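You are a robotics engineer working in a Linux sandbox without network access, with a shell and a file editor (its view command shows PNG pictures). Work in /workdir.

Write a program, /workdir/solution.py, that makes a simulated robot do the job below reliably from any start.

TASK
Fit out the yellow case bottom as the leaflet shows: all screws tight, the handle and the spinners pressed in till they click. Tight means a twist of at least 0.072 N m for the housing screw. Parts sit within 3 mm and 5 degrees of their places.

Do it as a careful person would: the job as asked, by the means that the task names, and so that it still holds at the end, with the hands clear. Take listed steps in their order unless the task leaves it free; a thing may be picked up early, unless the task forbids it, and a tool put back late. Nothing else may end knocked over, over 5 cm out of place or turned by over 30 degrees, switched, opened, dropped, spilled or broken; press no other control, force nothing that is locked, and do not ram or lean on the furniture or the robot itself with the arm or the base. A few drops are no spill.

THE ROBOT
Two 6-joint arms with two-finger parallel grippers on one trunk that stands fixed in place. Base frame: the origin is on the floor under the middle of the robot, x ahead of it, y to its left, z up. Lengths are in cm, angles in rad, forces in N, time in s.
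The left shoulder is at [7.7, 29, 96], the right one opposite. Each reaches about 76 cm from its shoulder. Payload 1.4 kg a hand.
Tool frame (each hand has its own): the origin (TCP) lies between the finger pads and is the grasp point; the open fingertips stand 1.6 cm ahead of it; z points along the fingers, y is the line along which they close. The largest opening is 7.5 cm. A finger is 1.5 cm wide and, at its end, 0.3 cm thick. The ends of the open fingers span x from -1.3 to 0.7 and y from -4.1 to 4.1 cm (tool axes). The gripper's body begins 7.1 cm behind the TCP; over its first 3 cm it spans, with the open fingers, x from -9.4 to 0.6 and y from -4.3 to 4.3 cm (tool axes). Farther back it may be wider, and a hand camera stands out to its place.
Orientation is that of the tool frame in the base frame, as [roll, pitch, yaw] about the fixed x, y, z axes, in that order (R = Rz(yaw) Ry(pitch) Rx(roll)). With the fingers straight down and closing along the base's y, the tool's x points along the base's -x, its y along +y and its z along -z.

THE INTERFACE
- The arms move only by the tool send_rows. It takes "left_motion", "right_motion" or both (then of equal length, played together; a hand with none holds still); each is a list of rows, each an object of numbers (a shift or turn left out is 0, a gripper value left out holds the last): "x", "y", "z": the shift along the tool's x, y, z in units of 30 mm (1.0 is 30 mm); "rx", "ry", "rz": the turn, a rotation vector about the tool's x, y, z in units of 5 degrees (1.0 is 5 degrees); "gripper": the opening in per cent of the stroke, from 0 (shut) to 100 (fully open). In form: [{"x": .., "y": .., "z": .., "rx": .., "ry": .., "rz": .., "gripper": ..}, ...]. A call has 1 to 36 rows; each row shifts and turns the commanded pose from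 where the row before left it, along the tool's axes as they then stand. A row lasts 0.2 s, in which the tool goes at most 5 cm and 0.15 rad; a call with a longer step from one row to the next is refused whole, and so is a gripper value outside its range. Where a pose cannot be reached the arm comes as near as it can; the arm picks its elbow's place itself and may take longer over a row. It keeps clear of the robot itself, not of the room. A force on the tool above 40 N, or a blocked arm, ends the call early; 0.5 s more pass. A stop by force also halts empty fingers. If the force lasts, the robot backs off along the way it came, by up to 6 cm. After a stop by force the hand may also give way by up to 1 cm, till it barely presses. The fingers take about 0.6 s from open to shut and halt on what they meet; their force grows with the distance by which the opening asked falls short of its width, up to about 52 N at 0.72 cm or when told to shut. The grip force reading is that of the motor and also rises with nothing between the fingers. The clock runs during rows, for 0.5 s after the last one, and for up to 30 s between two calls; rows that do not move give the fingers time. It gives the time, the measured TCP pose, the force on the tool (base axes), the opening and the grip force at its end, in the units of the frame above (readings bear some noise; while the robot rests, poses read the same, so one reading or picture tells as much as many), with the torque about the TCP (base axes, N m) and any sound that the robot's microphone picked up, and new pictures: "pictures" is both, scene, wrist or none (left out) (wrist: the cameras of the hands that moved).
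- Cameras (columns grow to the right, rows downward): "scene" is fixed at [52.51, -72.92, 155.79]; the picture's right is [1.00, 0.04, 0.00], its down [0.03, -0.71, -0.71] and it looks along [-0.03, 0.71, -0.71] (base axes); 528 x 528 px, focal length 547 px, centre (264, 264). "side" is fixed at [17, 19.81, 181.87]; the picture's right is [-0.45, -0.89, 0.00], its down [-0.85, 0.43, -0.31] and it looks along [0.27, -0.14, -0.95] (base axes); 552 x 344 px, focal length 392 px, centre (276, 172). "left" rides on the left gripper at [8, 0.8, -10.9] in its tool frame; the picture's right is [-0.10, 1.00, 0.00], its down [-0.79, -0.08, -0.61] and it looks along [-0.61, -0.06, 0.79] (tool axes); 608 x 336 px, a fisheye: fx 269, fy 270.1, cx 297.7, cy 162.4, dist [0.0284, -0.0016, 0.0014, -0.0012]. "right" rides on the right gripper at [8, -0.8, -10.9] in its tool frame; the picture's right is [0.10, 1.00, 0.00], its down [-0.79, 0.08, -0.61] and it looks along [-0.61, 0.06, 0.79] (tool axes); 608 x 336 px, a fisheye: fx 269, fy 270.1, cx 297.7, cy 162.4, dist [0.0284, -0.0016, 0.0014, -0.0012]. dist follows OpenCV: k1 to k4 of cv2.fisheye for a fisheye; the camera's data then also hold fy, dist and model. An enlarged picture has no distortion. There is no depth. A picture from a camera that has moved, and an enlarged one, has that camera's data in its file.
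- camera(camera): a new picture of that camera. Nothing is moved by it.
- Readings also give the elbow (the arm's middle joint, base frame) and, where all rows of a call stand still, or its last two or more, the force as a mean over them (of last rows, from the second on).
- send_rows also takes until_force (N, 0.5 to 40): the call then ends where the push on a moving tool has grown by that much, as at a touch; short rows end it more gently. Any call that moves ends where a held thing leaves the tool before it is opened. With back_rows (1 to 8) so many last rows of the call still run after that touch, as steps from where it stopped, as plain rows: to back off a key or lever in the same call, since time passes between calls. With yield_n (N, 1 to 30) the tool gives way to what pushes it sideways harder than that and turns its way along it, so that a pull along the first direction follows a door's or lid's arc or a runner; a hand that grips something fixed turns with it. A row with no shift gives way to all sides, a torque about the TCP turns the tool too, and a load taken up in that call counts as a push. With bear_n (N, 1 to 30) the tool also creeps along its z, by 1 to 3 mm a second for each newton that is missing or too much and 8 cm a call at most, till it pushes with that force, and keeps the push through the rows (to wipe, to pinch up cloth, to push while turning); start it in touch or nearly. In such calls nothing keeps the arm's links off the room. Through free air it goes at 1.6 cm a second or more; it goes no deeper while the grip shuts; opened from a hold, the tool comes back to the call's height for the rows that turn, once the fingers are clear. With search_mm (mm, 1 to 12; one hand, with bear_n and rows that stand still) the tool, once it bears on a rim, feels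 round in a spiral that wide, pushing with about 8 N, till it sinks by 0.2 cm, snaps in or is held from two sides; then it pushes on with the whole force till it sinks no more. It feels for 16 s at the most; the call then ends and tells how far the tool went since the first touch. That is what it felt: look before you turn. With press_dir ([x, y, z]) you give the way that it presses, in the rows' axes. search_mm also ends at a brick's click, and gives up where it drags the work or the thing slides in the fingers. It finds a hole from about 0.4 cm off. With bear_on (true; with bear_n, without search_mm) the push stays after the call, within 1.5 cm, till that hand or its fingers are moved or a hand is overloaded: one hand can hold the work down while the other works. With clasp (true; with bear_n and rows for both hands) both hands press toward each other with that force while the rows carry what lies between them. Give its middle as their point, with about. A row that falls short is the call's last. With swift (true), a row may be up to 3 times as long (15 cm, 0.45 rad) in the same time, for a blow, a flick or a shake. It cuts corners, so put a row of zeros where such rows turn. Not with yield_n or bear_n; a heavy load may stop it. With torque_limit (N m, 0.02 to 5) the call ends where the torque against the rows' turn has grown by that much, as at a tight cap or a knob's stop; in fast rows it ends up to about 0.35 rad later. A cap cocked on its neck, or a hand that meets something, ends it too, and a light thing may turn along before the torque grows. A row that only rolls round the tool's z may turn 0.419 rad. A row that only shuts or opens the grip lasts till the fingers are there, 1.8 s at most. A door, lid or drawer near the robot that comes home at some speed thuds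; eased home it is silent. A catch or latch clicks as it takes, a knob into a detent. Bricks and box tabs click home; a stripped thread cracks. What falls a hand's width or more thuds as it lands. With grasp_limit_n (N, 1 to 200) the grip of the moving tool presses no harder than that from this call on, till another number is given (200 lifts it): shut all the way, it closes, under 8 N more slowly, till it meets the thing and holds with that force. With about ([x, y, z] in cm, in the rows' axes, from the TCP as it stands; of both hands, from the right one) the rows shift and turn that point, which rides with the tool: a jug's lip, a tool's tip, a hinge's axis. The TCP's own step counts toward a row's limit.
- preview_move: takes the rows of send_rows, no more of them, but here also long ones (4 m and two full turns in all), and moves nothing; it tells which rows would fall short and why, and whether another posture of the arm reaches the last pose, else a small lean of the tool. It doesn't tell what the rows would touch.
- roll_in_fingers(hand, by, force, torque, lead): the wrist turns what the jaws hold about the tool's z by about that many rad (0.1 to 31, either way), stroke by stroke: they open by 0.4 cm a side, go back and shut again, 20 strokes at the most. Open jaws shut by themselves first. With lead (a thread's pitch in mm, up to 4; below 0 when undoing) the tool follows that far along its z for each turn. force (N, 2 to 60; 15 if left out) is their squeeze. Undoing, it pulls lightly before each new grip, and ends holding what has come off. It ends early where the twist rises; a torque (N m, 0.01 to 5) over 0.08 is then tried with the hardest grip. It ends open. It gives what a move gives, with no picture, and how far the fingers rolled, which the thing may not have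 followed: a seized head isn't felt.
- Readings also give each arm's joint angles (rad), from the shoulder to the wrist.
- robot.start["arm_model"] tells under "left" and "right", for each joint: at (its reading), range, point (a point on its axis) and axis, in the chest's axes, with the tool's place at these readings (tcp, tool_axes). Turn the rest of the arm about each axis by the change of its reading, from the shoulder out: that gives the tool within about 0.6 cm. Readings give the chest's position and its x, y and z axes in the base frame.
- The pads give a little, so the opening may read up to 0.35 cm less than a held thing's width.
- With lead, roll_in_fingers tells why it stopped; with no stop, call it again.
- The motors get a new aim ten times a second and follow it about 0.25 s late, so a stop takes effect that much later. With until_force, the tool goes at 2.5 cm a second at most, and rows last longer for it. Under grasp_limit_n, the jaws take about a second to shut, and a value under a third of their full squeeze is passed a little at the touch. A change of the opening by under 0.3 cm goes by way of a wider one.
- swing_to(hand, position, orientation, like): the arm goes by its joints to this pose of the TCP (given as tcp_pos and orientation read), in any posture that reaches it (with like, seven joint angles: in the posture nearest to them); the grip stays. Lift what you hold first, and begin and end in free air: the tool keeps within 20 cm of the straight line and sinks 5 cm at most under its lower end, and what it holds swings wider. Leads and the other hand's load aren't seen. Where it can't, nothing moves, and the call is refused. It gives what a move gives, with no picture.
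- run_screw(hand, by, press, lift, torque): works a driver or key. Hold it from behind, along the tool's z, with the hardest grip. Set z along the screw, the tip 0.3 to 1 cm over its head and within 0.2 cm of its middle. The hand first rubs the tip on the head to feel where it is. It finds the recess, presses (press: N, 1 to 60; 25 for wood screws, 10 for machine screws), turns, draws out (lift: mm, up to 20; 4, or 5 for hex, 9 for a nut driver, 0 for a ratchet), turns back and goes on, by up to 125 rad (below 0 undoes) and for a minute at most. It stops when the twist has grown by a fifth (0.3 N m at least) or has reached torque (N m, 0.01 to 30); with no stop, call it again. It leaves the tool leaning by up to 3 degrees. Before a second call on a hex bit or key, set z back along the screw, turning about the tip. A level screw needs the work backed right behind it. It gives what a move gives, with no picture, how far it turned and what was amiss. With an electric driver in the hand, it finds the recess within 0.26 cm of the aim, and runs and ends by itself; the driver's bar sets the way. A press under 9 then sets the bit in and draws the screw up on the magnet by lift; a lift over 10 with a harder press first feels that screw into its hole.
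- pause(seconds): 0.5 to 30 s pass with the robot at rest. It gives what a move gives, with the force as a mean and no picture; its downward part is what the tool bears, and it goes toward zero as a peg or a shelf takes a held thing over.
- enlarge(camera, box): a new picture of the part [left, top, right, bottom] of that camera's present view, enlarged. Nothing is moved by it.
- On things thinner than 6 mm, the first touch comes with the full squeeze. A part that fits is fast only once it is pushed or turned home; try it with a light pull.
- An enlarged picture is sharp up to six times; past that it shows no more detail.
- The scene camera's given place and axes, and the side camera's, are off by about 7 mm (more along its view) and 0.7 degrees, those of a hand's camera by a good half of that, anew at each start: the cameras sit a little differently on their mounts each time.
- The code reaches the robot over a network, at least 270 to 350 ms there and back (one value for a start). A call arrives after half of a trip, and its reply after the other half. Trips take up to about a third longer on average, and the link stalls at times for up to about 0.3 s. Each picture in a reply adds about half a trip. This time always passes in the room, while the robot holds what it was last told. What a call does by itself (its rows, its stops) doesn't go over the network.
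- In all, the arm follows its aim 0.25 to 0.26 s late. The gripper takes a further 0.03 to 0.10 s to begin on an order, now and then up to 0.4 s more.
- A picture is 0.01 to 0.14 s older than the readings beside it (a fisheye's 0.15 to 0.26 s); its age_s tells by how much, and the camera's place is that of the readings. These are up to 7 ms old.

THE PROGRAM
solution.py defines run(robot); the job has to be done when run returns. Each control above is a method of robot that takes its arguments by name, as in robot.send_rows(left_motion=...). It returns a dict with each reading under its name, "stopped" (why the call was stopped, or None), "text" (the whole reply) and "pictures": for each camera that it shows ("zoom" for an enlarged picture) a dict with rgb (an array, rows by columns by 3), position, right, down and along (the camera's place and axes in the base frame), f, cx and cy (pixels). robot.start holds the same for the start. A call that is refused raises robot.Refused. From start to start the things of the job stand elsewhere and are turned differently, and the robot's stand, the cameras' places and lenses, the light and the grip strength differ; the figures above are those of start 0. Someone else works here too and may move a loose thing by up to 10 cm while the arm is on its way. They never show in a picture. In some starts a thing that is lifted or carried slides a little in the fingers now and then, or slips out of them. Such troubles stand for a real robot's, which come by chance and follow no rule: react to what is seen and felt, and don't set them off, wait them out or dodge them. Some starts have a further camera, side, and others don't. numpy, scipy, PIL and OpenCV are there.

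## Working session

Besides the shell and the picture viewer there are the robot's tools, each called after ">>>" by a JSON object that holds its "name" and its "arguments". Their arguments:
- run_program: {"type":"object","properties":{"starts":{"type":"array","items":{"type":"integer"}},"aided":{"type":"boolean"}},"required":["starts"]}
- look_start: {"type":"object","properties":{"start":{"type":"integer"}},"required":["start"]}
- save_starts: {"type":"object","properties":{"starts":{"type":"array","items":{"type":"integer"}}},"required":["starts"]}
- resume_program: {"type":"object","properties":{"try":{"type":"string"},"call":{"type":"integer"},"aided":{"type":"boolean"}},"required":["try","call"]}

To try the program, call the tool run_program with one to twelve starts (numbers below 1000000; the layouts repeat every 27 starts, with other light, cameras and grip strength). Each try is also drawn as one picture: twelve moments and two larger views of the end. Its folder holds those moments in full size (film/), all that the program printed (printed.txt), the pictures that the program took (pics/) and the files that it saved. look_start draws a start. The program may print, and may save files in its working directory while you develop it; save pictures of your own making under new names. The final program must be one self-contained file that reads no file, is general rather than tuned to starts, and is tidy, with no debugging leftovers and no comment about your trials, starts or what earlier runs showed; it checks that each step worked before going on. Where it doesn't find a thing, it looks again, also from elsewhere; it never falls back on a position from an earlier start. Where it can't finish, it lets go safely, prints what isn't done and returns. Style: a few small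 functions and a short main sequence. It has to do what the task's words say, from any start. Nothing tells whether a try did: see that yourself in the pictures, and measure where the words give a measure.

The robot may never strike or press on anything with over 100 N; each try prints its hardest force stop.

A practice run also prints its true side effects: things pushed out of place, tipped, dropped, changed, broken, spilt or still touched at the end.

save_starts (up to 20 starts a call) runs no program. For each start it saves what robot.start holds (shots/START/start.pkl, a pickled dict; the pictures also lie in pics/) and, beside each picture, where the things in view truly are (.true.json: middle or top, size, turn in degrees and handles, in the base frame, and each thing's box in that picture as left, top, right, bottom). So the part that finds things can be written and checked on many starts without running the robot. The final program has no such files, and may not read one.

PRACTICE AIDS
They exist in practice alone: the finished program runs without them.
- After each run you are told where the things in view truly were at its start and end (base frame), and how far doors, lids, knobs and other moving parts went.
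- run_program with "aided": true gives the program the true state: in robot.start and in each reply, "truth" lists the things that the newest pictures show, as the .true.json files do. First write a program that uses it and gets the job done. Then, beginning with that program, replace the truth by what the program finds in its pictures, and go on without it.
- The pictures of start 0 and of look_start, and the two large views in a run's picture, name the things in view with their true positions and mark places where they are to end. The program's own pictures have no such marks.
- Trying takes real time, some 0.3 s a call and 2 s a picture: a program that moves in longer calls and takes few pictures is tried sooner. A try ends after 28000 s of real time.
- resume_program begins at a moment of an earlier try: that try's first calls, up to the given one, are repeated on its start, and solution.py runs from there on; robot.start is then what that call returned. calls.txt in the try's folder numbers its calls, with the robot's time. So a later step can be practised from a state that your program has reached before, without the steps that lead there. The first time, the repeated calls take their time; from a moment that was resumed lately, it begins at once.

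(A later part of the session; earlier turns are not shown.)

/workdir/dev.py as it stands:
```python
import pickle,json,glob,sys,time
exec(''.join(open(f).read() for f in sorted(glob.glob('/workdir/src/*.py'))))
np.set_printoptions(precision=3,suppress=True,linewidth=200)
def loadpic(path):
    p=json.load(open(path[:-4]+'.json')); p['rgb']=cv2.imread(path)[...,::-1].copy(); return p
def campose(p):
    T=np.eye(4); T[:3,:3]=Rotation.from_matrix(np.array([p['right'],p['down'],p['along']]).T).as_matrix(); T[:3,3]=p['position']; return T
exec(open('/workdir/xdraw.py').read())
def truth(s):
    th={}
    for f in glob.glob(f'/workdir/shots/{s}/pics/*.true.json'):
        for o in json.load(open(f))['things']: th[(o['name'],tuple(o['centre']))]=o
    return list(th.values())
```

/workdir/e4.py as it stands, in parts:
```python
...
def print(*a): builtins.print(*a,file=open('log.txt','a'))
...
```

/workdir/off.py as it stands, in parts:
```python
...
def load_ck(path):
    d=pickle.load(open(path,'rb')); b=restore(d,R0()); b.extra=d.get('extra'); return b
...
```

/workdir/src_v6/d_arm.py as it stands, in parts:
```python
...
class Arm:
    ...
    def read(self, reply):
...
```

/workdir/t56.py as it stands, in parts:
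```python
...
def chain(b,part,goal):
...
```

```bash
cd /workdir && cat src/j_job.py; cat xh.py; cat e22.py; cat mk.sh; cat ev.sh
```

```text
# ---------------------------------------------------------------- the job

PUSH, HOOK, RAKE = Hold((0, 0, 0.4), 0, 0, 0.8), Hold((0, 0, 0), 0, 0, 0), Hold((0, 0, 0), 0.25, 0, 0)


def push_home(bench, bush):
    """Push a bush the last bit into its housing with the fingertips, and see that it sits."""
    bush.local = flat(BORE_X, 0, BLOCK)
    costs, likes = reaches(bench, "bush", [PUSH], bush.base.T @ bush.local, 2, [bush])
    best = np.argmin(costs + [arm.parked for arm, _, _ in ways(bench, [PUSH])])
    (arm, _, tilt), bush.T, bush.local = ways(bench, [PUSH])[best], likes[best], inv(bush.base.T) @ likes[best]
    bench.travel(arm, raised(bush.T @ PUSH.tool(tilt), 2), PUSH.opening)
    sight(bench, arm, bush, bush.T[:3, 3])
    T = bush.base.T @ bush.local @ PUSH.tool(tilt)
    peck(arm, T, 0.2, 0.4)
    press(arm, T, bush.T[:3, 3], 7)
    arm.lift(2)
    sight(bench, arm, bush, bush.T[:3, 3], again=True)
    log('  PUSHED bush, seen over seat %.2f' % ((inv(bush.base.T) @ bush.T)[2, 3] - BLOCK))  #L
    if (inv(bush.base.T) @ bush.T)[2, 3] > BLOCK + 0.2:
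        raise Trouble("a bush doesn't go home")


def draw_nearer(bench, arm, housing):
    """Hook the shut fingertips into the bore of a housing that lies far out, and drag it toward the arm."""
    def hook():
        poses = np.array([flat(*apply(housing.T, (BORE_X, 0, BLOCK)), heading) @ HOOK.tool(tilt) for tilt in HOOK.tilts])
        short = arm.chain.inverse(poses, elbow=STRETCHED + 0.1)[1]
        room = bench.clearance(placed(raised(poses, -0.6), hand_points(0.1)[1]), [housing])
        return poses[np.argmin(short + 3 * np.maximum(0, 0.4 - room) + 0.01 * np.arange(len(poses)))]
    outward = (housing.T[:3, 3] - arm.chain.points[0]) * (1, 1, 0)
    heading, way = np.arctan2(outward[1], outward[0]), 61 * unit(outward) - outward
    bench.travel(arm, raised(hook(), 3), 0.1)
    sight(bench, arm, housing, housing.T[:3, 3])
    arm.glide(raised(hook(), 1.5))
    sight(bench, arm, housing, housing.T[:3, 3], again=True)
    peck(arm, hook(), 0.2, 0.9)
    log('draw nearer', housing.T[:3, 3], np.arccos(-hook()[2, 2]) / DEG, gap(hook(), arm.pose) * DD, 'q2', arm.q[2])  #L
    snap(bench, arm, housing.T[:3, 3], 7, f'hook{bench.robot.n}')  #L
    housing.lost = True
    arm.play(arm.leading(np.array([flat(*way * share) @ arm.pose for share in np.linspace(0, 1, 17)]), -2 * UP))
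    arm.lift(3)
    bench.put(housing, flat(*way) @ housing.T)


def sweeps(bench, part, length, aside):
    """Ways to sweep a part along with the shut fingertips, each as its cost, the arm, the tool's first pose and the level way."""
    points = apply(part.T, part.shape.points[::3])
    middle, height = np.r_[points.mean(axis=0)[:2], points[:, 2].min()], np.ptp(points[:, 2])
    level = 0.1 + height * (0.6 if part.T[2, 2] < -0.9 else 0.3)
    ring = lathe([(radius + height / 2, level) for radius in (0.5, 1.5, 2.5)], sides=12)
    for angle in np.arange(0, 360, 20) * DEG:
        axes = flat(*middle, angle)
        start, way = apply(axes, (apply(inv(axes), points)[:, 0].min() - 0.9, aside, level)), length * axes[:3, 0]
        blocked = np.mean(bench.clearance(points + np.linspace(0, way, 8)[:, None] + 0.2 * UP, [part]) < 0)
        crowded = np.mean(bench.clearance((middle + way + ring)[:, None], [part]) < 0.1)
        far = min(np.linalg.norm((middle + way - arm.chain.points[0])[:2]) for arm in bench.arms)
        cost = 5 * blocked + 3 * crowded + 0.4 * max(far, 44) + max(0, NEAREST - (middle + way)[0]) + 0.3 * bench.clearance((middle + way)[None], [part])
        poses = np.array([flat(*start, angle + turn) @ RAKE.tool(tilt) for turn in np.arange(0, 360, 30) * DEG for tilt in RAKE.tilts[::2]])
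        for arm in bench.arms:
            costs = sum(strain(bench, arm, flat(*share * way) @ poses, 1.5, 0.1, [part] * (share > 0)) for share in (0, 0.3, 0.6, 1)) / 4
            costs += cost - 0.7 * np.abs(poses[:, :3, 1] @ axes[:3, 0])
            yield costs.min(), arm, poses[costs.argmin()], way


def best_sweep(bench, part):
    """A long sweep that meets a part in its middle if there is room for one, or else a short one."""
    for length, aside in ((3 + np.ptp(apply(part.T, part.shape.points)[:, 2]), 0), (2, 0), (2.5, 0.6), (2.5, -0.6)):
        cost, *sweep = min(sweeps(bench, part, length, aside), key=itemgetter(0))
        log('rake', part.name, part.T[:3, 3], 'cost %.2f' % cost, sweep[0].side, 'way', sweep[2], aside, 'tool z', sweep[1][:3, 2])  #L
        if cost < np.inf:
            return sweep
    raise Astray(part)


def rake(bench, part):
    """Sweep a part out of a place where it can't be grasped."""
    (arm, tool, way), before = best_sweep(bench, part), apply(part.T, part.shape.middle)
    rise = headroom(part, tool)
    bench.travel(arm, raised(tool, rise + 0.5), 0.1)
    sight(bench, arm, part, before)
    peck(arm, flat(*apply(part.T, part.shape.middle) - before) @ tool, 0.2, 0.05)
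    part.lost = part.taken = True
    arm.play(arm.leading(np.array([flat(*shift) @ arm.pose for shift in np.linspace(0, way, 17)])))
    arm.lift(rise)
    bench.put(part, flat(*0.7 * way) @ part.T)


def hop(bench, name, goal):
    """Take a part one grasp nearer to the goal."""
    parts = [part for part in bench.named(name) if not part.fitted]
    parts = [part for part in parts if part.taken][:1] or parts
    distance, part, arm = min(((np.linalg.norm(part.T[:2, 3] - arm.chain.points[0][:2]), part, arm) for part in parts for arm in bench.arms),
                              key=itemgetter(0))
    if name == "housing" and distance > 65 - 2 * (bench.setbacks > 1):
        return draw_nearer(bench, arm, part)
    step = plan(bench, parts, goal)
    if step is None:
        if part.base and not part.stray:
            raise Trouble(f"there is no way to bring a {name} to its place")
        return rake(bench, part)
    part, arm, hold, tilt, spot, turn = step
    checkpoint(bench, f'{name}{bench.robot.n}')  #L
    pick(bench, arm, part, hold, tilt)
    place(bench, arm, spot, turn, spot is goal)


def set_right(bench, goal):
    """After a setback: find what is lost, and put down what is still held."""
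    for arm in bench.arms:
        if arm.held:
            arm.read(bench.robot.pause(seconds=1))
            if arm.fumbled:
                let_go(bench, arm)
            else:
                arm.anchor(arm.chain.within(arm.q))
                arm.lift(2)
    for thing in bench.things:
        if thing.lost:
            find_again(bench, thing, goal)
    for arm in bench.arms:
        if arm.held:
            sight_held(bench, arm, doubt=0.25)
            way = way_on(bench, arm, goal)
            log('way on', way and (way[0].T[:3, 3], way[0] is goal))  #L
            if way is None:
                let_go(bench, arm)
                raise Trouble("there is no place for what the hand holds")
            place(bench, arm, *way, way[0] is goal)


def install(bench, name, goal, finish=None):
    """Bring a part to its goal and make it fast there, setting right whatever goes wrong on the way."""
    bench.setbacks = 0
    for _ in range(24):
        try:
            set_right(bench, goal)
            for part in bench.named(name):
                if part.spot is goal or name == "spinner" and part.fitted and part.base is goal.base:
                    if finish:
                        checkpoint(bench, f'finish{bench.robot.n}')  #L
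                        finish(bench, part)
                    part.fitted = True
                    return part
            hop(bench, name, goal)
        except (Trouble, bench.robot.Refused) as trouble:
            print(f"Setback with a {name}: {trouble}")
            log('TROUBLE', trouble); checkpoint(bench, f'trouble{bench.robot.n}')  #L
            bench.setbacks += 1
            if bench.setbacks > 12:
                break
    raise Trouble(f"a {name} could not be fitted")


def get_bearings(bench):
    """Find the case, learn how far the arms' readings are off, and find the parts."""
    for attempt in range(3):
        try:
            bench.things = []
            calibrate(bench, find_case(bench))
            survey(bench)
            return bench.things[0]
        except Trouble as trouble:
            log('TROUBLE', trouble)  #L
            if attempt == 2:
                raise
            print(f"Looking again: {trouble}")
            stand_clear(bench)


def stand_clear(bench):
    """Leave both hands empty and away from the work."""
    for arm in bench.arms * 2:
        try:
            if arm.held:
                let_go(bench, arm)
            bench.park(arm)
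        except Trouble as trouble:
            print(f"While taking the {arm.side} hand away: {trouble}")


def fit_out(bench):
    """The leaflet's steps, in its order."""
    case = get_bearings(bench)
    housings = [install(bench, "housing", Spot(case, POCKETS[k], 0.4)) for k in (2, 3, 0, 1)]
    for housing in housings:
        install(bench, "screw", Spot(housing, flat(HOLE_X, 0, 1.14), FLANGE), tighten)
    install(bench, "handle", Spot(case, flat(z=DECK), 0.9))
    bushes = [install(bench, "bush", Spot(housing, flat(BORE_X, 0, BLOCK + 0.3), 0.9), push_home) for housing in housings]
    for bush in bushes:
        install(bench, "spinner", Spot(bush, flat(z=0.4), 1.8))


def run(robot):
    bench = Bench(robot)
    try:
        fit_out(bench)
        print("Done: housings, screws, handle, bushes and spinners are fitted.")
    except (Trouble, robot.Refused) as trouble:
        missing = {name: (1 if name == "handle" else 4) - sum(part.fitted for part in bench.named(name)) for name in HOLDS}
        print(f"Not done: {trouble}. Still to fit: {missing}")
    stand_clear(bench)


import pickle, time, os
np.set_printoptions(precision=2, suppress=True, linewidth=220)
def log(*a):
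    with open('log.txt','a') as f: print(*a,file=f)
NFIT=[0]; CLOCK=[0]
_best_fit=best_fit
def best_fit(views,shape,prior,spread,enough=0.8,tries=6):
    t=time.time(); r=_best_fit(views,shape,prior,spread,enough,tries); NFIT[0]+=1
    name=[k for k,v in globals().items() if v is shape]; d=gap(prior,r[0]); d[3:]/=DEG
    log('   fit%03d'%NFIT[0],name[0] if name else 'x','t=%.0f m=%.2f'%(CLOCK[0],r[1]),'d',d,'sd',np.sqrt(np.diag(r[2]))[:3],'%.1fs'%(time.time()-t))
    cv2.imwrite('fit%03d.jpg'%NFIT[0],draw(views[0],[(shape,r[0])],1 if views[0].dist is None else 1.5,True))
    v=views[0]; nm=lambda sh:[k for k,x in SHAPES.items() if x is sh][0] if any(x is sh for x in SHAPES.values()) else (sh.solids,sh.spacing)
    if shape is not None: pickle.dump(dict(pic={**v.raw,'rgb':cv2.imencode('.jpg',v.raw['rgb'],[1,97])[1]},cam=v.camera,others=[(nm(a),T) for a,T in v.others],shape=nm(shape),prior=prior,spread=spread,res=r,enough=enough),open('fit%03d.pkl'%NFIT[0],'wb'))
    return r
_vinit=View.__init__
def vinit(self,picture,*a):
    _vinit(self,picture,*a); self.raw=picture
View.__init__=vinit
_read=Arm.read
def read(self,reply):
    _read(self,reply); CLOCK[0]=reply.get('t',0)
    if reply.get('stopped'): log('   STOPPED',reply['t'],reply['stopped'])
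    extra=[l for l in reply['text'].split('\n') if not l.startswith(('left','right','chest','t:'))] if reply.get('t',0)>0 else []
    if any(extra) and not reply.get('stopped'): log('   TEXT',reply['t'],extra)
Arm.read=read
_picture=Arm.picture
def picture(self,*a):
    P=self.pose; p,c=_picture(self,*a); d=np.linalg.norm(gap(P,self.pose)[:3])
    if d>0.1: log('   MOVED since reading %.2f'%d,p.get('age_s'))
    return p,c
Arm.picture=picture
class Counted:
    def __init__(s,robot,n=0): s.r,s.n=robot,n; s.start=robot.start; s.Refused=robot.Refused
    def __getattr__(s,name):
        def call(*a,**k):
            s.n+=1; return getattr(s.r,name)(*a,**k)
        return call
SHAPES={k:v for k,v in globals().items() if isinstance(v,Shape)}; SHAPES.update(F0=FINGERS[0],F1=FINGERS[1])
HOLDLIST=[h for d in (HOLDS,ANY_HOLDS) for l in d.values() for h in l]
def checkpoint(bench,tag,**extra):
    th=bench.things; ix=lambda t:None if t is None else th.index(t)
    sp=lambda p:p and (ix(p.base),p.local,p.depth)
    d=dict(table=bench.table,setbacks=bench.setbacks,things=[(t.name,[k for k,v in SHAPES.items() if v is t.shape][0],t.T,ix(t.base),{k:(sp(v) if k=='spot' else v) for k,v in t.__dict__.items() if k not in('name','shape','T','base')}) for t in th],
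           arms=[({k:(v and HOLDLIST.index(v)+1 if k=='hold' else v) for k,v in a.__dict__.items() if k not in('robot','held','reply','chain','fisheye')},ix(a.held)) for a in bench.arms],n=bench.robot.n,extra=extra,nfit=NFIT[0],
           start={k:(v if k!='pictures' else {c:{**p,'rgb':cv2.imencode('.jpg',p['rgb'],[1,80])[1] if c=='scene' else None,'shape':p['rgb'].shape} for c,p in v.items()}) for k,v in START[0].items() if k not in('text','truth')})
    pickle.dump(d,open(f'ck_{tag}.pkl','wb')); log('CHECKPOINT',tag,'call',bench.robot.n,'t',CLOCK[0])
START=[None]
def restore(d,r):
    r.start=d['start']
    for p in r.start['pictures'].values(): p['rgb']=np.zeros(p['shape'],np.uint8) if p['rgb'] is None or p['rgb'].ndim==3 else cv2.imdecode(p['rgb'],1)
    r.start['text']=''; b=Bench(r); b.table=d['table']; b.setbacks=d.get('setbacks',0)
    for name,sh,T,base,rest in d['things']: b.add(name,SHAPES[sh],T).__dict__.update(rest)
    at=lambda i:None if i is None else b.things[i]
    for t,row in zip(b.things,d['things']): t.base=at(row[3]); t.spot=t.spot and Spot(at(t.spot[0]),*t.spot[1:])
    for a,(dd,h) in zip(b.arms,d['arms']): a.__dict__.update(dd); a.held=at(h); a.hold=a.hold and HOLDLIST[a.hold-1]
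    return b
def begin(robot):
    if 'CK' not in globals():
        START[0]=robot.start; return Bench(Counted(robot))
    import base64,zlib; d=pickle.loads(zlib.decompress(base64.b64decode(CK))); r=Counted(robot,d['n']); START[0]=d['start']; NFIT[0]=d['nfit']
    return restore(d,r)
def tell_truth(bench,names):
    r=bench.robot.camera(camera='scene')
    for o in r.get('truth',[]):
        if any(n in o['name'] for n in names): log('   TRUTH',o['name'],o['centre'],o['yaw'],o['tilt'],o['foot_top_z'])
def snap(bench,arm,pt,r,name):
    p,c=arm.picture(pt,r); cv2.imwrite(name+'.jpg',(255*(p['rgb'][::-1,::-1,::-1]/255.)**0.65).astype(np.uint8)); pickle.dump((p,c,arm.pose,arm.width),open(name+'.pkl','wb'))
DD=np.array([1,1,1,57.3,57.3,57.3])
def truth_of(bench,part,wide=False):
    r=bench.robot.camera(camera='scene')
    for o in r.get('truth',[]):
        d=np.linalg.norm(np.array(o['centre'][:2])-part.T[:2,3])
        if 'case' in o['name'] or (o['name'].endswith(part.name) and (wide or d<5)): log('   TRUTH',o['name'],o['centre'],o['yaw'],o['tilt'],o['foot_top_z'])
import traceback
_install=install; _bearings=get_bearings
def get_bearings(bench):
    if bench.things: return bench.things[0]
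    case=_bearings(bench); checkpoint(bench,'survey'); return case
def install(bench,name,goal,finish=None):
    for part in bench.named(name):
        if part.spot and part.spot.base is goal.base and np.allclose(part.spot.local,goal.local):
            part.spot=goal
            if part.fitted and (not finish or getattr(part,'done',0)): return part
    log('INSTALL',name,'t',CLOCK[0])
    part=_install(bench,name,goal,finish); part.done=1; part.spot=goal
    log('INSTALLED',name,'t',CLOCK[0],'setbacks',bench.setbacks); truth_of(bench,part)
    return part
_run=run; _Bench=Bench
def run(robot):
    global Bench
    bench=begin(robot); Bench=lambda robot:bench
    try: _run(bench.robot); log('END',CLOCK[0])
    except Exception:
        log('CRASH',traceback.format_exc()); print(traceback.format_exc()[-600:]); checkpoint(bench,'crash')
#!/bin/bash
# ./mk.sh eN.py [checkpoint.pkl]
cd /workdir; cat src/*.py xdraw.py xh.py > solution.py
if grep -q 'exec(E22)' $1; then cat e22.py >> solution.py; fi
grep -v 'exec(E22)' $1 >> solution.py
if [ -n "$2" ]; then python3 -c "
import base64,zlib,pickle,sys
b=open('$2','rb').read(); print('resume at call',pickle.loads(b)['n'],file=sys.stderr); print('CK=%r'%base64.b64encode(zlib.compress(b)))" >> solution.py; fi
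python3 -m py_compile solution.py
#!/bin/bash
# ./ev.sh run start [width]
grep -E "^(PLAN|INSTALLED|TROUBLE|CRASH|END|plan|FORCED|FOUND|FIND|GAVE|way|draw|tighten|  SEATED|  PUSHED|   SHORT|   STOPPED)" runs/$1_start$2/log.txt | uniq | sed 's/np.str_//g;s/np.float64//g' | cut -c1-${3:-190}
```

```bash
cd /workdir && cat t60.py; echo ------; cat t61.py; echo -----; cat off.py; echo ----; grep -n -B12 -A6 "SHORT" runs/037_start59/log.txt | cut -c1-330 | head -80
```

```text
import re,pickle,numpy as np,glob,sys
np.set_printoptions(precision=2,suppress=True,linewidth=200)
rows=[]
for s in (54,57,59,60,62,63,65,66,69,70):
    R=f'runs/037_start{s}/'; L=open(R+'log.txt').read().split('\n'); last={}
    for i,l in enumerate(L):
        m=re.match(r'\s+fit(\d+) (\w+)',l)
        if m: last[m[2]]=m[1]
        if l.startswith('plan screw'): side='left' if ' left ' in l else 'right'
        if 'SEATED screw' in l:
            H,S=(pickle.load(open(R+f'fit{last[k]}.pkl','rb')) for k in('HOUSING','SCREW'))
            Th,Ts=H['res'][0],S['res'][0]; hole=Th@[-2.4,0,0,1]; tip=Ts@[0,0,-1.14,1]; head=Ts@[0,0,0.2,1]
            sight=(hole[:3]-S['cam'][:3,3]); el=np.degrees(np.arcsin(-sight[2]/np.linalg.norm(sight))); a=sight[:2]/np.linalg.norm(sight[:2]); b=np.array([-a[1],a[0]])
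            d=(tip-hole)[:3]; lean=Ts[:3,2]
            rows.append((s,side=='left',d[:2]@a,d[:2]@b,d[2],el,np.degrees(lean[:2]@a),np.degrees(lean[:2]@b),int(last['SCREW'])))
r=np.array(rows)
for name,sel in(('miss',r[:,4]>0.2),('floor',(r[:,4]<=0.2)&(r[:,4]>-0.2)),('deep',r[:,4]<=-0.2)):
    print(name,'start left along across z elev leanalong leanacross'); print(r[sel]); print('mean',r[sel].mean(0),'sd',r[sel].std(0))
------
import re,pickle,numpy as np,glob,sys
np.set_printoptions(precision=2,suppress=True,linewidth=200)
cfg={'bush':('HOUSING','BUSH',[1.45,0,2.2,1]),'spinner':('BUSH','SPINNER',[0,0,.4,1])}
for name,(base,sh,loc) in cfg.items():
  rows=[]
  for s in (54,57,59,60,62,63,65,66,69,70):
    R=f'runs/037_start{s}/'; L=open(R+'log.txt').read().split('\n'); last={}
    for i,l in enumerate(L):
        m=re.match(r'\s+fit(\d+) (\w+)',l)
        if m: last[m[2]]=m[1]
        if l.startswith('plan '): side='left' if ' left ' in l else 'right'
        if 'SEATED '+name in l and 'clicks 0' in l:
            H,S=(pickle.load(open(R+f'fit{last[k]}.pkl','rb')) for k in(base,sh))
            Th,Ts=H['res'][0],S['res'][0]; hole=Th@loc; tip=Ts@[0,0,0,1]
            sight=(hole[:3]-S['cam'][:3,3]); el=np.degrees(np.arcsin(-sight[2]/np.linalg.norm(sight))); a=sight[:2]/np.linalg.norm(sight[:2]); b=np.array([-a[1],a[0]])
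            d=(tip-hole)[:3]; lean=Ts[:3,2]
            rows.append((s,side=='left',d[:2]@a,d[:2]@b,d[2],el,np.degrees(lean[:2]@a),np.degrees(lean[:2]@b),int(last[sh])))
  r=np.array(rows); print(name); print(r); print('mean',r.mean(0),'sd',r.std(0))
-----
# offline replay helpers
exec(open('/workdir/dev.py').read())
def log(*a): print(*a)
SHAPES={k:v for k,v in globals().items() if isinstance(v,Shape)}
SHAPES.update(F0=FINGERS[0],F1=FINGERS[1])
def shape_of(x): return SHAPES[x] if isinstance(x,str) else Shape(*x)
def load_fit(path):
    d=pickle.load(open(path,'rb')); p=d['pic']; p['rgb']=cv2.imdecode(p['rgb'],1); d['view']=View(p,d['cam'],[(shape_of(a),T) for a,T in d['others']]); d['name']=d['shape'] if isinstance(d['shape'],str) else 'x'; d['shape']=shape_of(d['shape']); return d
class R0: pass
HOLDLIST=[h for d in (HOLDS,ANY_HOLDS) for l in d.values() for h in l]
_x=open('/workdir/xh.py').read(); exec(_x[_x.index('def restore'):_x.index('def begin')])
def load_ck(path):
    d=pickle.load(open(path,'rb')); b=restore(d,R0()); b.extra=d.get('extra'); return b
DD=np.array([1,1,1,57.3,57.3,57.3])
----
1762-    glide [-0.05  0.08 -0.28 -0.11  0.11 -0.21] q2 0.79 F [2.4 0.9 0.3]
1763-   TEXT 2825.9 ['stops so far: 1, the hardest at 40 N']
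1764-    lower: left 0.82 -> 0.61 F [-1.9 -1.   0.4]
1765-   TEXT 2827.5 ['stops so far: 1, the hardest at 40 N']
1766-    lower: left 0.61 -> 0.03 F [-3.5 -1.6  0.1]
1767-   TEXT 2832.8 ['stops so far: 1, the hardest at 40 N']
1768-    turn t2833 [-0.07  0.13 -0.08 -0.13 -0.25  0.22] F [-2.7 -1.3  3.8] w 0.77 q2 1.48 43.7
1769-   TEXT 2838.7 ['stops so far: 1, the hardest at 40 N']
1770-    back t2839 miss [-0.01 -0.17  0.22] bias [-0.   -0.07  0.  ] F [1.2 0.3 2.6] q2 0.84
1771-   TEXT 2844.0 ['stops so far: 1, the hardest at 40 N']
1772-    turn t2844 [-0.22  0.05 -0.05 -0.1   0.3   0.5 ] F [-1.9 -0.9  3. ] w 0.83 q2 1.46 17.4
1773-   TEXT 2845.7 ['stops so far: 1, the hardest at 40 N']
1774:   SHORT [('right hand out of reach, approached as far as the arm can', "row 1 (row 1: the arm can't take that pose from this posture; short by 0.0 cm and 0.07 rad)")] [0.51 0.76 1.46 0.49 1.68 0.3 ] [ 0.43  1.1   0.86  1.29  1.15 -1.87]
1775-   TEXT 2846.9 ['stops so far: 1, the hardest at 40 N']
1776-TROUBLE the right arm fell short
1777-CHECKPOINT trouble1131 call 1131 t 2846.9
1778-CHECKPOINT finish1131 call 1131 t 2846.9
1779-tighten right tilt 17.999999999999986 [135.  15.]
1780-   TEXT 2855.1 ['stops so far: 1, the hardest at 40 N']
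--
1785-  screw gap 0.40 turned 0.00 hard 0.00 hole in tool [1.43 0.17 4.61] creep [ 0.13 -0.07  0.01  0.01]
1786-   TEXT 2862.9 ['stops so far: 1, the hardest at 40 N']
1787-    glide [-0.03 -0.05 -0.02 -0.07  0.21 -0.13] q2 0.83 F [-0.7 -0.6 -1.3]
1788-   TEXT 2864.4 ['stops so far: 1, the hardest at 40 N']
1789-    lower: left 1.08 -> 0.42 F [ 1.8  0.6 -0.5]
1790-   TEXT 2865.9 ['stops so far: 1, the hardest at 40 N']
1791-    lower: left 0.42 -> 0.16 F [1.5 0.8 0. ]
1792-   TEXT 2867.3 ['stops so far: 1, the hardest at 40 N']
1793-    lower: left 0.16 -> 0.00 F [-3.2 -0.6  1.5]
1794-   TEXT 2872.7 ['stops so far: 1, the hardest at 40 N']
1795-    turn t2873 [-0.02  0.28 -0.02  0.17 -0.51  0.79] F [2.2 2.  4.3] w 0.77 q2 1.34 41.4
1796-   TEXT 2874.4 ['stops so far: 1, the hardest at 40 N']
1797:   SHORT [('right hand out of reach, approached as far as the arm can', "row 1 (row 1: the arm can't take that pose from this posture; short by 0.0 cm and 0.087 rad)")] [0.48 0.82 1.34 0.61 1.59 0.21] [ 0.47  1.07  0.9   1.26  1.26 -1.91]
1798-   TEXT 2875.5 ['stops so far: 1, the hardest at 40 N']
1799-TROUBLE the right arm fell short
1800-CHECKPOINT trouble1142 call 1142 t 2875.5
1801-CHECKPOINT finish1142 call 1142 t 2875.5
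1802-tighten right tilt 15.000000000000018 [135.  15.]
1803-   TEXT 2882.9 ['stops so far: 1, the hardest at 40 N']
--
1809-  screw gap 0.43 turned 0.00 hard 0.00 hole in tool [0.95 0.24 4.64] creep [-0.08  0.02  0.01  0.07]
1810-   TEXT 2889.6 ['stops so far: 1, the hardest at 40 N']
1811-    glide [-0.21 -0.03 -0.19 -0.06  0.24 -0.03] q2 0.91 F [-0.1 -0.7 -0.7]
1812-   TEXT 2892.7 ['stops so far: 1, the hardest at 40 N']
1813-    glide [-0.02  0.01 -0.39 -0.17  0.44  0.15] q2 0.88 F [ 1.7  1.4 -0.3]
1814-   TEXT 2894.3 ['stops so far: 1, the hardest at 40 N']
1815-    lower: left 0.71 -> 0.50 F [-0.2 -1.1  0.6]
1816-   TEXT 2895.9 ['stops so far: 1, the hardest at 40 N']
1817-    lower: left 0.50 -> -0.02 F [-3.4 -1.   0.7]
1818-   TEXT 2901.1 ['stops so far: 1, the hardest at 40 N']
1819-    turn t2901 [-0.13  0.14 -0.01 -0.27 -0.07  0.55] F [2.8 1.  3.7] w 0.79 q2 1.23 42.7
1820-   TEXT 2902.8 ['stops so far: 1, the hardest at 40 N']
1821:   SHORT [('right hand out of reach, approached as far as the arm can', "row 1 (row 1: the arm can't take that pose from this posture; short by 0.0 cm and 0.052 rad)")] [0.48 0.88 1.23 0.73 1.58 0.21] [ 0.48  1.04  0.95  1.21  1.31 -1.89]
1822-   TEXT 2904.0 ['stops so far: 1, the hardest at 40 N']
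1823-TROUBLE the right arm fell short
1824-CHECKPOINT trouble1153 call 1153 t 2904.0
1825-CHECKPOINT finish1153 call 1153 t 2904.0
1826-tighten right tilt 17.999999999999986 [135.  15.]
1827-   TEXT 2911.1 ['stops so far: 1, the hardest at 40 N']
--
1841-    lower: left 0.19 -> 0.20 F [ 2.1  1.7 -0.1]
1842-   TEXT 2926.5 ['stops so far: 1, the hardest at 40 N']
1843-    lower: left 0.20 -> 0.11 F [-2.9 -1.  -0.6]
1844-   TEXT 2928.1 ['stops so far: 1, the hardest at 40 N']
1845-    lower: left 0.11 -> -0.01 F [-2.7 -1.3  0.8]
1846-   TEXT 2933.4 ['stops so far: 1, the hardest at 40 N']
1847-    turn t2933 [-0.2   0.15 -0.   -0.06 -0.09  0.47] F [ 0.6 -0.3  2.8] w 0.79 q2 1.34 43.1
1848-   TEXT 2939.2 ['stops so far: 1, the hardest at 40 N']
1849-    back t2939 miss [ 0.   -0.17  0.24] bias [ 0.   -0.07  0.  ] F [ 0.3 -0.2  3.4] q2 0.91
1850-   TEXT 2944.5 ['stops so far: 1, the hardest at 40 N']
1851-    turn t2944 [-0.26  0.09 -0.05 -0.5   0.48  0.21] F [ 0.  -1.8  4.2] w 0.8 q2 1.28 42.7
1852-   TEXT 2946.1 ['stops so far: 1, the hardest at 40 N']
1853:   SHORT [('right hand out of reach, approached as far as the arm can', "row 1 (row 1: the arm can't take that pose from this posture; short by 0.0 cm and 0.052 rad)")] [0.49 0.85 1.28 0.68 1.62 0.23] [ 0.47  1.06  0.92  1.25  1.26 -1.91]
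1854-   TEXT 2947.2 ['stops so far: 1, the hardest at 40 N']
1855-TROUBLE the right arm fell short
1856-CHECKPOINT trouble1168 call 1168 t 2947.2
1857-CHECKPOINT finish1168 call 1168 t 2947.2
1858-tighten right tilt 11.999999999999956 [135.  15.]
1859-   TEXT 2954.5 ['stops so far: 1, the hardest at 40 N']
--
```

```bash
cd /workdir && for s in 54 55 57 59 60 62 63 65 66 68 69 70; do echo "== $s"; grep -E "^tighten|SHORT|^INSTALLED screw" runs/037_start$s/log.txt | sed -E "s/hand out of reach, approached as far as the arm can//; s/the arm can't take that pose from this posture//" | cut -c1-200 | head -24; done; python3 -c "
import pickle,numpy as np
__name__='x'; exec(open('/workdir/off.py').read())
b=load_ck('runs/037_start59/ck_survey.pkl'); print(b.right.chain.limits)"
```

```text
== 54
tighten left tilt 29.99999999999999 [ 25. -30.]
INSTALLED screw t 1137.1 setbacks 0
tighten left tilt 20.999999999999982 [ 25. -95.]
INSTALLED screw t 1589.0 setbacks 0
tighten left tilt 48.0 [-10. -65.]
tighten right tilt 42.00000000000001 [  5. -30.]
INSTALLED screw t 2596.9 setbacks 1
tighten right tilt 20.999999999999982 [125.   5.]
INSTALLED screw t 3085.6 setbacks 0
   SHORT [('left ', "row 21 (row 21: the arm would meet the robot's body; short by 0.3 cm and 0.017 rad)")] [-0.73  0.84  2.38  1.48  0.06  2.06] [-0.7   1.31  2.14  1.51  0.06  2.03]
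   SHORT [('left ', "row 3 (row 3: the arm would meet the robot's body; short by 1.3 cm and 0.035 rad)")] [-0.73  0.92  2.35  1.5   0.06  2.03] [-0.71  1.31  2.14  1.51  0.06  2.03]
   SHORT [('left ', "row 3 (row 3: the arm would meet the robot's body; short by 1.2 cm and 0.052 rad)")] [-0.73  0.63  2.47  1.48  0.06  2.06] [-1.45  2.03  2.61  1.51  0.06  1.67]
   SHORT [('left ', "row 3 (row 3: the arm would meet the robot's body; short by 0.4 cm and 0.017 rad)")] [-0.75  0.5   2.5   1.48  0.06  2.02] [-1.88  2.03  2.72  1.1   0.06  2.03]
   SHORT [('left ', "row 4 (row 4: the arm would meet the robot's body; short by 1.7 cm and 0.0 rad)")] [-0.77  0.12  2.77  1.49  0.07  2.04] [-1.33  2.03  2.8   0.05  0.09  2.03]
   SHORT [('left ', "row 1 (row 1: the arm would meet the robot's body; short by 0.4 cm and 0.017 rad)")] [-0.69  1.17  2.24  1.41  0.06  2.03] [-0.7   1.37  2.05  1.51  0.06  2.03]
   SHORT [('left ', "row 1 (row 1: the arm would meet the robot's body; short by 2.3 cm and 0.052 rad)")] [-0.69  1.17  2.24  1.41  0.07  2.03] [-0.69  1.17  2.24  1.41  0.06  2.03]
   SHORT [('left ', "row 1 (row 1: the arm would meet the robot's body; short by 2.0 cm and 0.105 rad)")] [-0.69  1.    2.33  1.51  0.06  2.02] [-2.3   0.79  3.02  1.51  0.06  2.03]
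== 55
   SHORT [('left ', "row 12 (row 12: the arm would meet the robot's body; short by 1.1 cm and 0.07 rad)")] [-0.55  0.71  2.53  1.41  0.07  2.05] [-0.52  1.24  2.36  1.51  0.06  2.03]
   SHORT [('left ', "row 1 (row 1: the arm would meet the robot's body; short by 0.6 cm and 0.035 rad)")] [-0.55  0.61  2.55  1.48  0.06  2.03] [-0.52  1.35  2.33  1.51  0.06  2.03]
   SHORT [('left ', "row 2 (row 2: the arm would meet the robot's body; short by 1.0 cm and 0.07 rad)")] [-0.55  0.54  2.56  1.5   0.06  2.01] [-0.52  1.24  2.36  1.51  0.06  2.03]
   SHORT [('left ', "row 3 (row 3: the arm would meet the robot's body; short by 0.9 cm and 0.07 rad)")] [-0.55  0.5   2.58  1.49  0.07  2.05] [-2.55  2.03  3.02 -1.27  2.43  2.03]
   SHORT [('left ', "row 13 (row 13: the arm would meet the robot's body; short by 0.7 cm and 0.035 rad)")] [-0.62  0.63  2.51  1.5   0.07  2.02] [-1.32  2.03  2.89  0.3   0.06  2.03]
   SHORT [('left ', 'row 1 (row 1: joint 4, 5, 6 at its end (1 is at the shoulder); short by 3.6 cm and 0.122 rad)')] [0.1  1.01 1.82 1.54 0.03 2.06] [0.1  0.88 1.9  1.51 0.06 2.03]
== 57
tighten left tilt 27.00000000000001 [ 25. -65.]
INSTALLED screw t 1123.9 setbacks 1
tighten left tilt 8.999999999999984 [  20. -100.]
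INSTALLED screw t 1591.0 setbacks 0
tighten right tilt 39.0 [ 15. -20.]
INSTALLED screw t 2327.2 setbacks 0
tighten right tilt 23.99999999999999 [125.   5.]
tighten right tilt 17.999999999999986 [135.  15.]
   SHORT [('right ', "row 1 (row 1: ; short by 0.0 cm and 0.07 rad)")] [0.47 0.88 1.23 0.69 1.58 0.19] [ 0.45  1.17  0.71  1.36  1.25 -1.94]
tighten right tilt 20.999999999999982 [130.  10.]
INSTALLED screw t 2986.0 setbacks 4
== 59
tighten left tilt 35.999999999999986 [ 30. -10.]
INSTALLED screw t 1344.3 setbacks 1
tighten left tilt 11.999999999999956 [  15. -105.]
INSTALLED screw t 1830.0 setbacks 0
tighten right tilt 35.999999999999986 [ 10. -20.]
INSTALLED screw t 2564.4 setbacks 0
tighten right tilt 23.99999999999999 [130.  10.]
   SHORT [('right ', "row 1 (row 1: ; short by 0.0 cm and 0.07 rad)")] [0.51 0.76 1.46 0.49 1.68 0.3 ] [ 0.43  1.1   0.86  1.29  1.15 -1.87]
tighten right tilt 17.999999999999986 [135.  15.]
   SHORT [('right ', "row 1 (row 1: ; short by 0.0 cm and 0.087 rad)")] [0.48 0.82 1.34 0.61 1.59 0.21] [ 0.47  1.07  0.9   1.26  1.26 -1.91]
tighten right tilt 15.000000000000018 [135.  15.]
   SHORT [('right ', "row 1 (row 1: ; short by 0.0 cm and 0.052 rad)")] [0.48 0.88 1.23 0.73 1.58 0.21] [ 0.48  1.04  0.95  1.21  1.31 -1.89]
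tighten right tilt 17.999999999999986 [135.  15.]
   SHORT [('right ', "row 1 (row 1: ; short by 0.0 cm and 0.052 rad)")] [0.49 0.85 1.28 0.68 1.62 0.23] [ 0.47  1.06  0.92  1.25  1.26 -1.91]
tighten right tilt 11.999999999999956 [135.  15.]
   SHORT [('right ', "row 1 (row 1: ; short by 0.0 cm and 0.052 rad)")] [0.47 0.91 1.16 0.79 1.57 0.21] [ 0.5   1.02  1.    1.16  1.36 -1.87]
tighten right tilt 8.999999999999984 [140.  20.]
   SHORT [('right ', "row 1 (row 1: ; short by 0.0 cm and 0.052 rad)")] [0.48 1.01 0.97 0.97 1.58 0.13] [ 0.51  0.99  1.05  1.14  1.41 -1.93]
tighten right tilt 20.999999999999982 [135.  15.]
   SHORT [('right ', "row 1 (row 1: ; short by 0.0 cm and 0.07 rad)")] [0.5  0.8  1.39 0.58 1.63 0.21] [ 0.45  1.09  0.87  1.29  1.21 -1.94]
tighten right tilt 20.999999999999982 [135.  15.]
   SHORT [('right ', "row 1 (row 1: ; short by 0.0 cm and 0.07 rad)")] [0.5  0.8  1.38 0.59 1.63 0.22] [ 0.45  1.09  0.87  1.29  1.21 -1.94]
tighten right tilt 11.999999999999956 [135.  15.]
   SHORT [('right ', "row 1 (row 1: ; short by 0.0 cm and 0.052 rad)")] [0.48 0.92 1.15 0.8  1.59 0.21] [ 0.5   1.01  1.01  1.16  1.36 -1.87]
== 60
tighten left tilt 33.00000000000001 [ 25. -20.]
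INSTALLED screw t 1113.5 setbacks 0
tighten left tilt 17.999999999999986 [  10. -110.]
INSTALLED screw t 1557.8 setbacks 0
tighten right tilt 29.99999999999999 [ 25. -10.]
INSTALLED screw t 2673.0 setbacks 4
tighten right tilt 17.999999999999986 [135.  15.]
   SHORT [('right ', "row 1 (row 1: ; short by 0.0 cm and 0.07 rad)")] [0.5  0.79 1.39 0.59 1.61 0.22] [ 0.48  1.04  0.96  1.24  1.28 -1.92]
tighten right tilt 11.999999999999956 [135.  15.]
   SHORT [('right ', "row 1 (row 1: ; short by 0.0 cm and 0.052 rad)")] [0.5  0.92 1.13 0.84 1.62 0.22] [ 0.51  0.99  1.07  1.14  1.38 -1.87]
tighten right tilt 11.999999999999956 [135.  15.]
   SHORT [('right ', "row 1 (row 1: ; short by 0.0 cm and 0.052 rad)")] [0.49 0.9  1.17 0.8  1.59 0.21] [ 0.51  0.99  1.06  1.14  1.38 -1.87]
tighten right tilt 11.999999999999956 [135.  15.]
INSTALLED screw t 3306.8 setbacks 5
== 62
tighten left tilt 42.00000000000001 [ 20. -10.]
INSTALLED screw t 1637.3 setbacks 0
tighten left tilt 20.999999999999982 [ 25. -95.]
INSTALLED screw t 2243.8 setbacks 1
tighten right tilt 45.00000000000001 [  5. -25.]
tighten right tilt 39.0 [  5. -20.]
INSTALLED screw t 3162.7 setbacks 3
tighten right tilt 23.99999999999999 [115.  -5.]
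INSTALLED screw t 3867.2 setbacks 4
== 63
tighten right tilt 45.00000000000001 [65. -5.]
tighten right tilt 45.00000000000001 [65. -5.]
INSTALLED screw t 1070.6 setbacks 1
tighten left tilt 23.99999999999999 [ 25. -95.]
INSTALLED screw t 1494.7 setbacks 0
tighten right tilt 27.00000000000001 [ 65. -40.]
INSTALLED screw t 2067.8 setbacks 0
tighten right tilt 15.000000000000018 [125.   5.]
INSTALLED screw t 2577.3 setbacks 0
== 65
tighten left tilt 33.00000000000001 [ 30. -20.]
INSTALLED screw t 947.4 setbacks 0
tighten left tilt 17.999999999999986 [  15. -105.]
INSTALLED screw t 1422.0 setbacks 0
tighten right tilt 35.999999999999986 [ 10. -20.]
INSTALLED screw t 2081.7 setbacks 0
tighten right tilt 17.999999999999986 [135.  15.]
INSTALLED screw t 2524.5 setbacks 0
== 66
tighten left tilt 42.00000000000001 [ 30. -10.]
INSTALLED screw t 1476.2 setbacks 0
tighten left tilt 20.999999999999982 [  20. -100.]
INSTALLED screw t 1934.2 setbacks 0
tighten right tilt 35.999999999999986 [  5. -15.]
INSTALLED screw t 2841.7 setbacks 0
tighten right tilt 23.99999999999999 [125.   5.]
INSTALLED screw t 3300.2 setbacks 0
== 68
   SHORT [('left ', "row 18 (row 18: the arm would meet the robot's body; short by 1.4 cm and 0.052 rad)")] [-1.77  0.1   2.55  1.49  0.79  2.04] [-1.34  2.03  2.57  1.51  0.06  1.98]
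   SHORT [('left ', "row 1 (row 1: the arm would meet the robot's body; short by 1.9 cm and 0.052 rad)")] [-1.77  0.02  2.55  1.49  0.8   2.04] [-2.55 -0.45  3.02  1.51  1.67  2.03]
   SHORT [('left ', "row 1 (row 1: the arm would meet the robot's body; short by 1.6 cm and 0.052 rad)")] [-1.79 -0.05  2.54  1.5   0.83  2.03] [-2.55 -0.4   3.02  1.51  1.57  2.03]
   SHORT [('left ', "row 1 (row 1: the arm would meet the robot's body; short by 0.7 cm and 0.035 rad)")] [-1.75 -0.18  2.54  1.5   0.81  2.04] [-1.45 -1.19  3.02  1.51  0.77  2.03]
   SHORT [('left ', "row 1 (row 1: the arm would meet the robot's body; short by 0.4 cm and 0.017 rad)")] [-1.73 -0.3   2.54  1.5   0.81  2.04] [-1.74 -1.13  3.02  1.51  0.8   2.03]
   SHORT [('left ', "row 2 (row 2: the arm would meet the robot's body; short by 1.9 cm and 0.087 rad)")] [-1.77 -0.35  2.53  1.5   0.84  2.03] [-2.55 -0.54  3.02  1.51  1.3   2.03]
   SHORT [('left ', "row 1 (row 1: the arm would meet the robot's body; short by 0.4 cm and 0.017 rad)")] [-1.81 -0.39  2.52  1.5   0.87  2.03] [-2.55 -0.35  3.02  1.51  1.45  2.03]
   SHORT [('left ', "row 2 (row 2: the arm would meet the robot's body; short by 2.2 cm and 0.087 rad)")] [-1.84 -0.42  2.5   1.5   0.92  2.03] [-2.55 -0.45  3.02  1.51  1.67  2.03]
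   SHORT [('left ', "row 2 (row 2: the arm would meet the robot's body; short by 1.1 cm and 0.035 rad)")] [-1.79 -0.6   2.52  1.49  0.88  2.05] [-1.68 -1.51  3.02  1.51  0.59  2.03]
   SHORT [('left ', "row 2 (row 2: the arm would meet the robot's body; short by 0.4 cm and 0.0 rad)")] [-1.79 -0.6   2.52  1.49  0.88  2.03] [-1.79  0.17  2.98  0.27  0.89  2.03]
   SHORT [('left ', "row 10 (row 10: the arm would meet the robot's body; short by 0.6 cm and 0.052 rad)")] [-2.21 -1.18  2.38  1.52  1.17  2.04] [-2.55 -1.51  2.59  1.51  1.16  2.03]
== 69
tighten left tilt 39.0 [ 25. -10.]
INSTALLED screw t 1239.5 setbacks 0
tighten left tilt 20.999999999999982 [ 25. -95.]
INSTALLED screw t 1727.6 setbacks 0
tighten right tilt 29.99999999999999 [ 20. -20.]
tighten right tilt 33.00000000000001 [ 15. -25.]
INSTALLED screw t 2534.8 setbacks 4
tighten right tilt 15.000000000000018 [130.  10.]
   SHORT [('right ', "row 1 (row 1: ; short by 0.0 cm and 0.052 rad)")] [0.45 0.82 1.34 0.72 1.61 0.26] [ 0.44  0.95  1.14  1.13  1.31 -1.85]
tighten right tilt 8.999999999999984 [135.  15.]
   SHORT [('right ', "row 1 (row 1: ; short by 0.0 cm and 0.052 rad)")] [0.44 0.92 1.14 0.91 1.57 0.17] [ 0.46  0.91  1.21  1.07  1.42 -1.9 ]
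tighten right tilt 11.999999999999956 [135.  15.]
INSTALLED screw t 4031.2 setbacks 10
== 70
tighten left tilt 39.0 [ 20. -10.]
INSTALLED screw t 1380.9 setbacks 1
tighten left tilt 23.99999999999999 [ 25. -95.]
INSTALLED screw t 1834.1 setbacks 0
tighten right tilt 33.00000000000001 [ 15. -20.]
INSTALLED screw t 2759.3 setbacks 3
tighten right tilt 15.000000000000018 [135.  15.]
   SHORT [('right ', "row 1 (row 1: ; short by 0.0 cm and 0.07 rad)")] [ 0.47  0.87  1.23  0.82  1.39 -0.87] [ 0.47  0.99  1.04  1.17  1.35 -1.95]
tighten right tilt 15.000000000000018 [135.  15.]
   SHORT [('right ', "row 1 (row 1: ; short by 0.0 cm and 0.07 rad)")] [ 0.47  0.87  1.23  0.82  1.37 -0.88] [ 0.47  0.99  1.06  1.16  1.35 -1.96]
tighten right tilt 17.999999999999986 [130.  10.]
   SHORT [('right ', "row 1 (row 1: ; short by 0.0 cm and 0.07 rad)")] [ 0.46  0.83  1.31  0.74  1.39 -0.8 ] [ 0.46  1.    1.03  1.17  1.29 -1.88]
tighten right tilt 20.999999999999982 [130.  10.]
   SHORT [('right ', "row 1 (row 1: ; short by 0.0 cm and 0.07 rad)")] [ 0.45  0.79  1.38  0.66  1.33 -0.82] [ 0.44  1.02  1.    1.21  1.24 -1.92]
tighten right tilt 23.99999999999999 [130.  10.]
INSTALLED screw t 3403.2 setbacks 5
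[[-2.583 -1.536  0.035 -1.536  0.035 -2.059]
 [ 3.019  2.059  3.054  1.536  3.107  2.059]]
```

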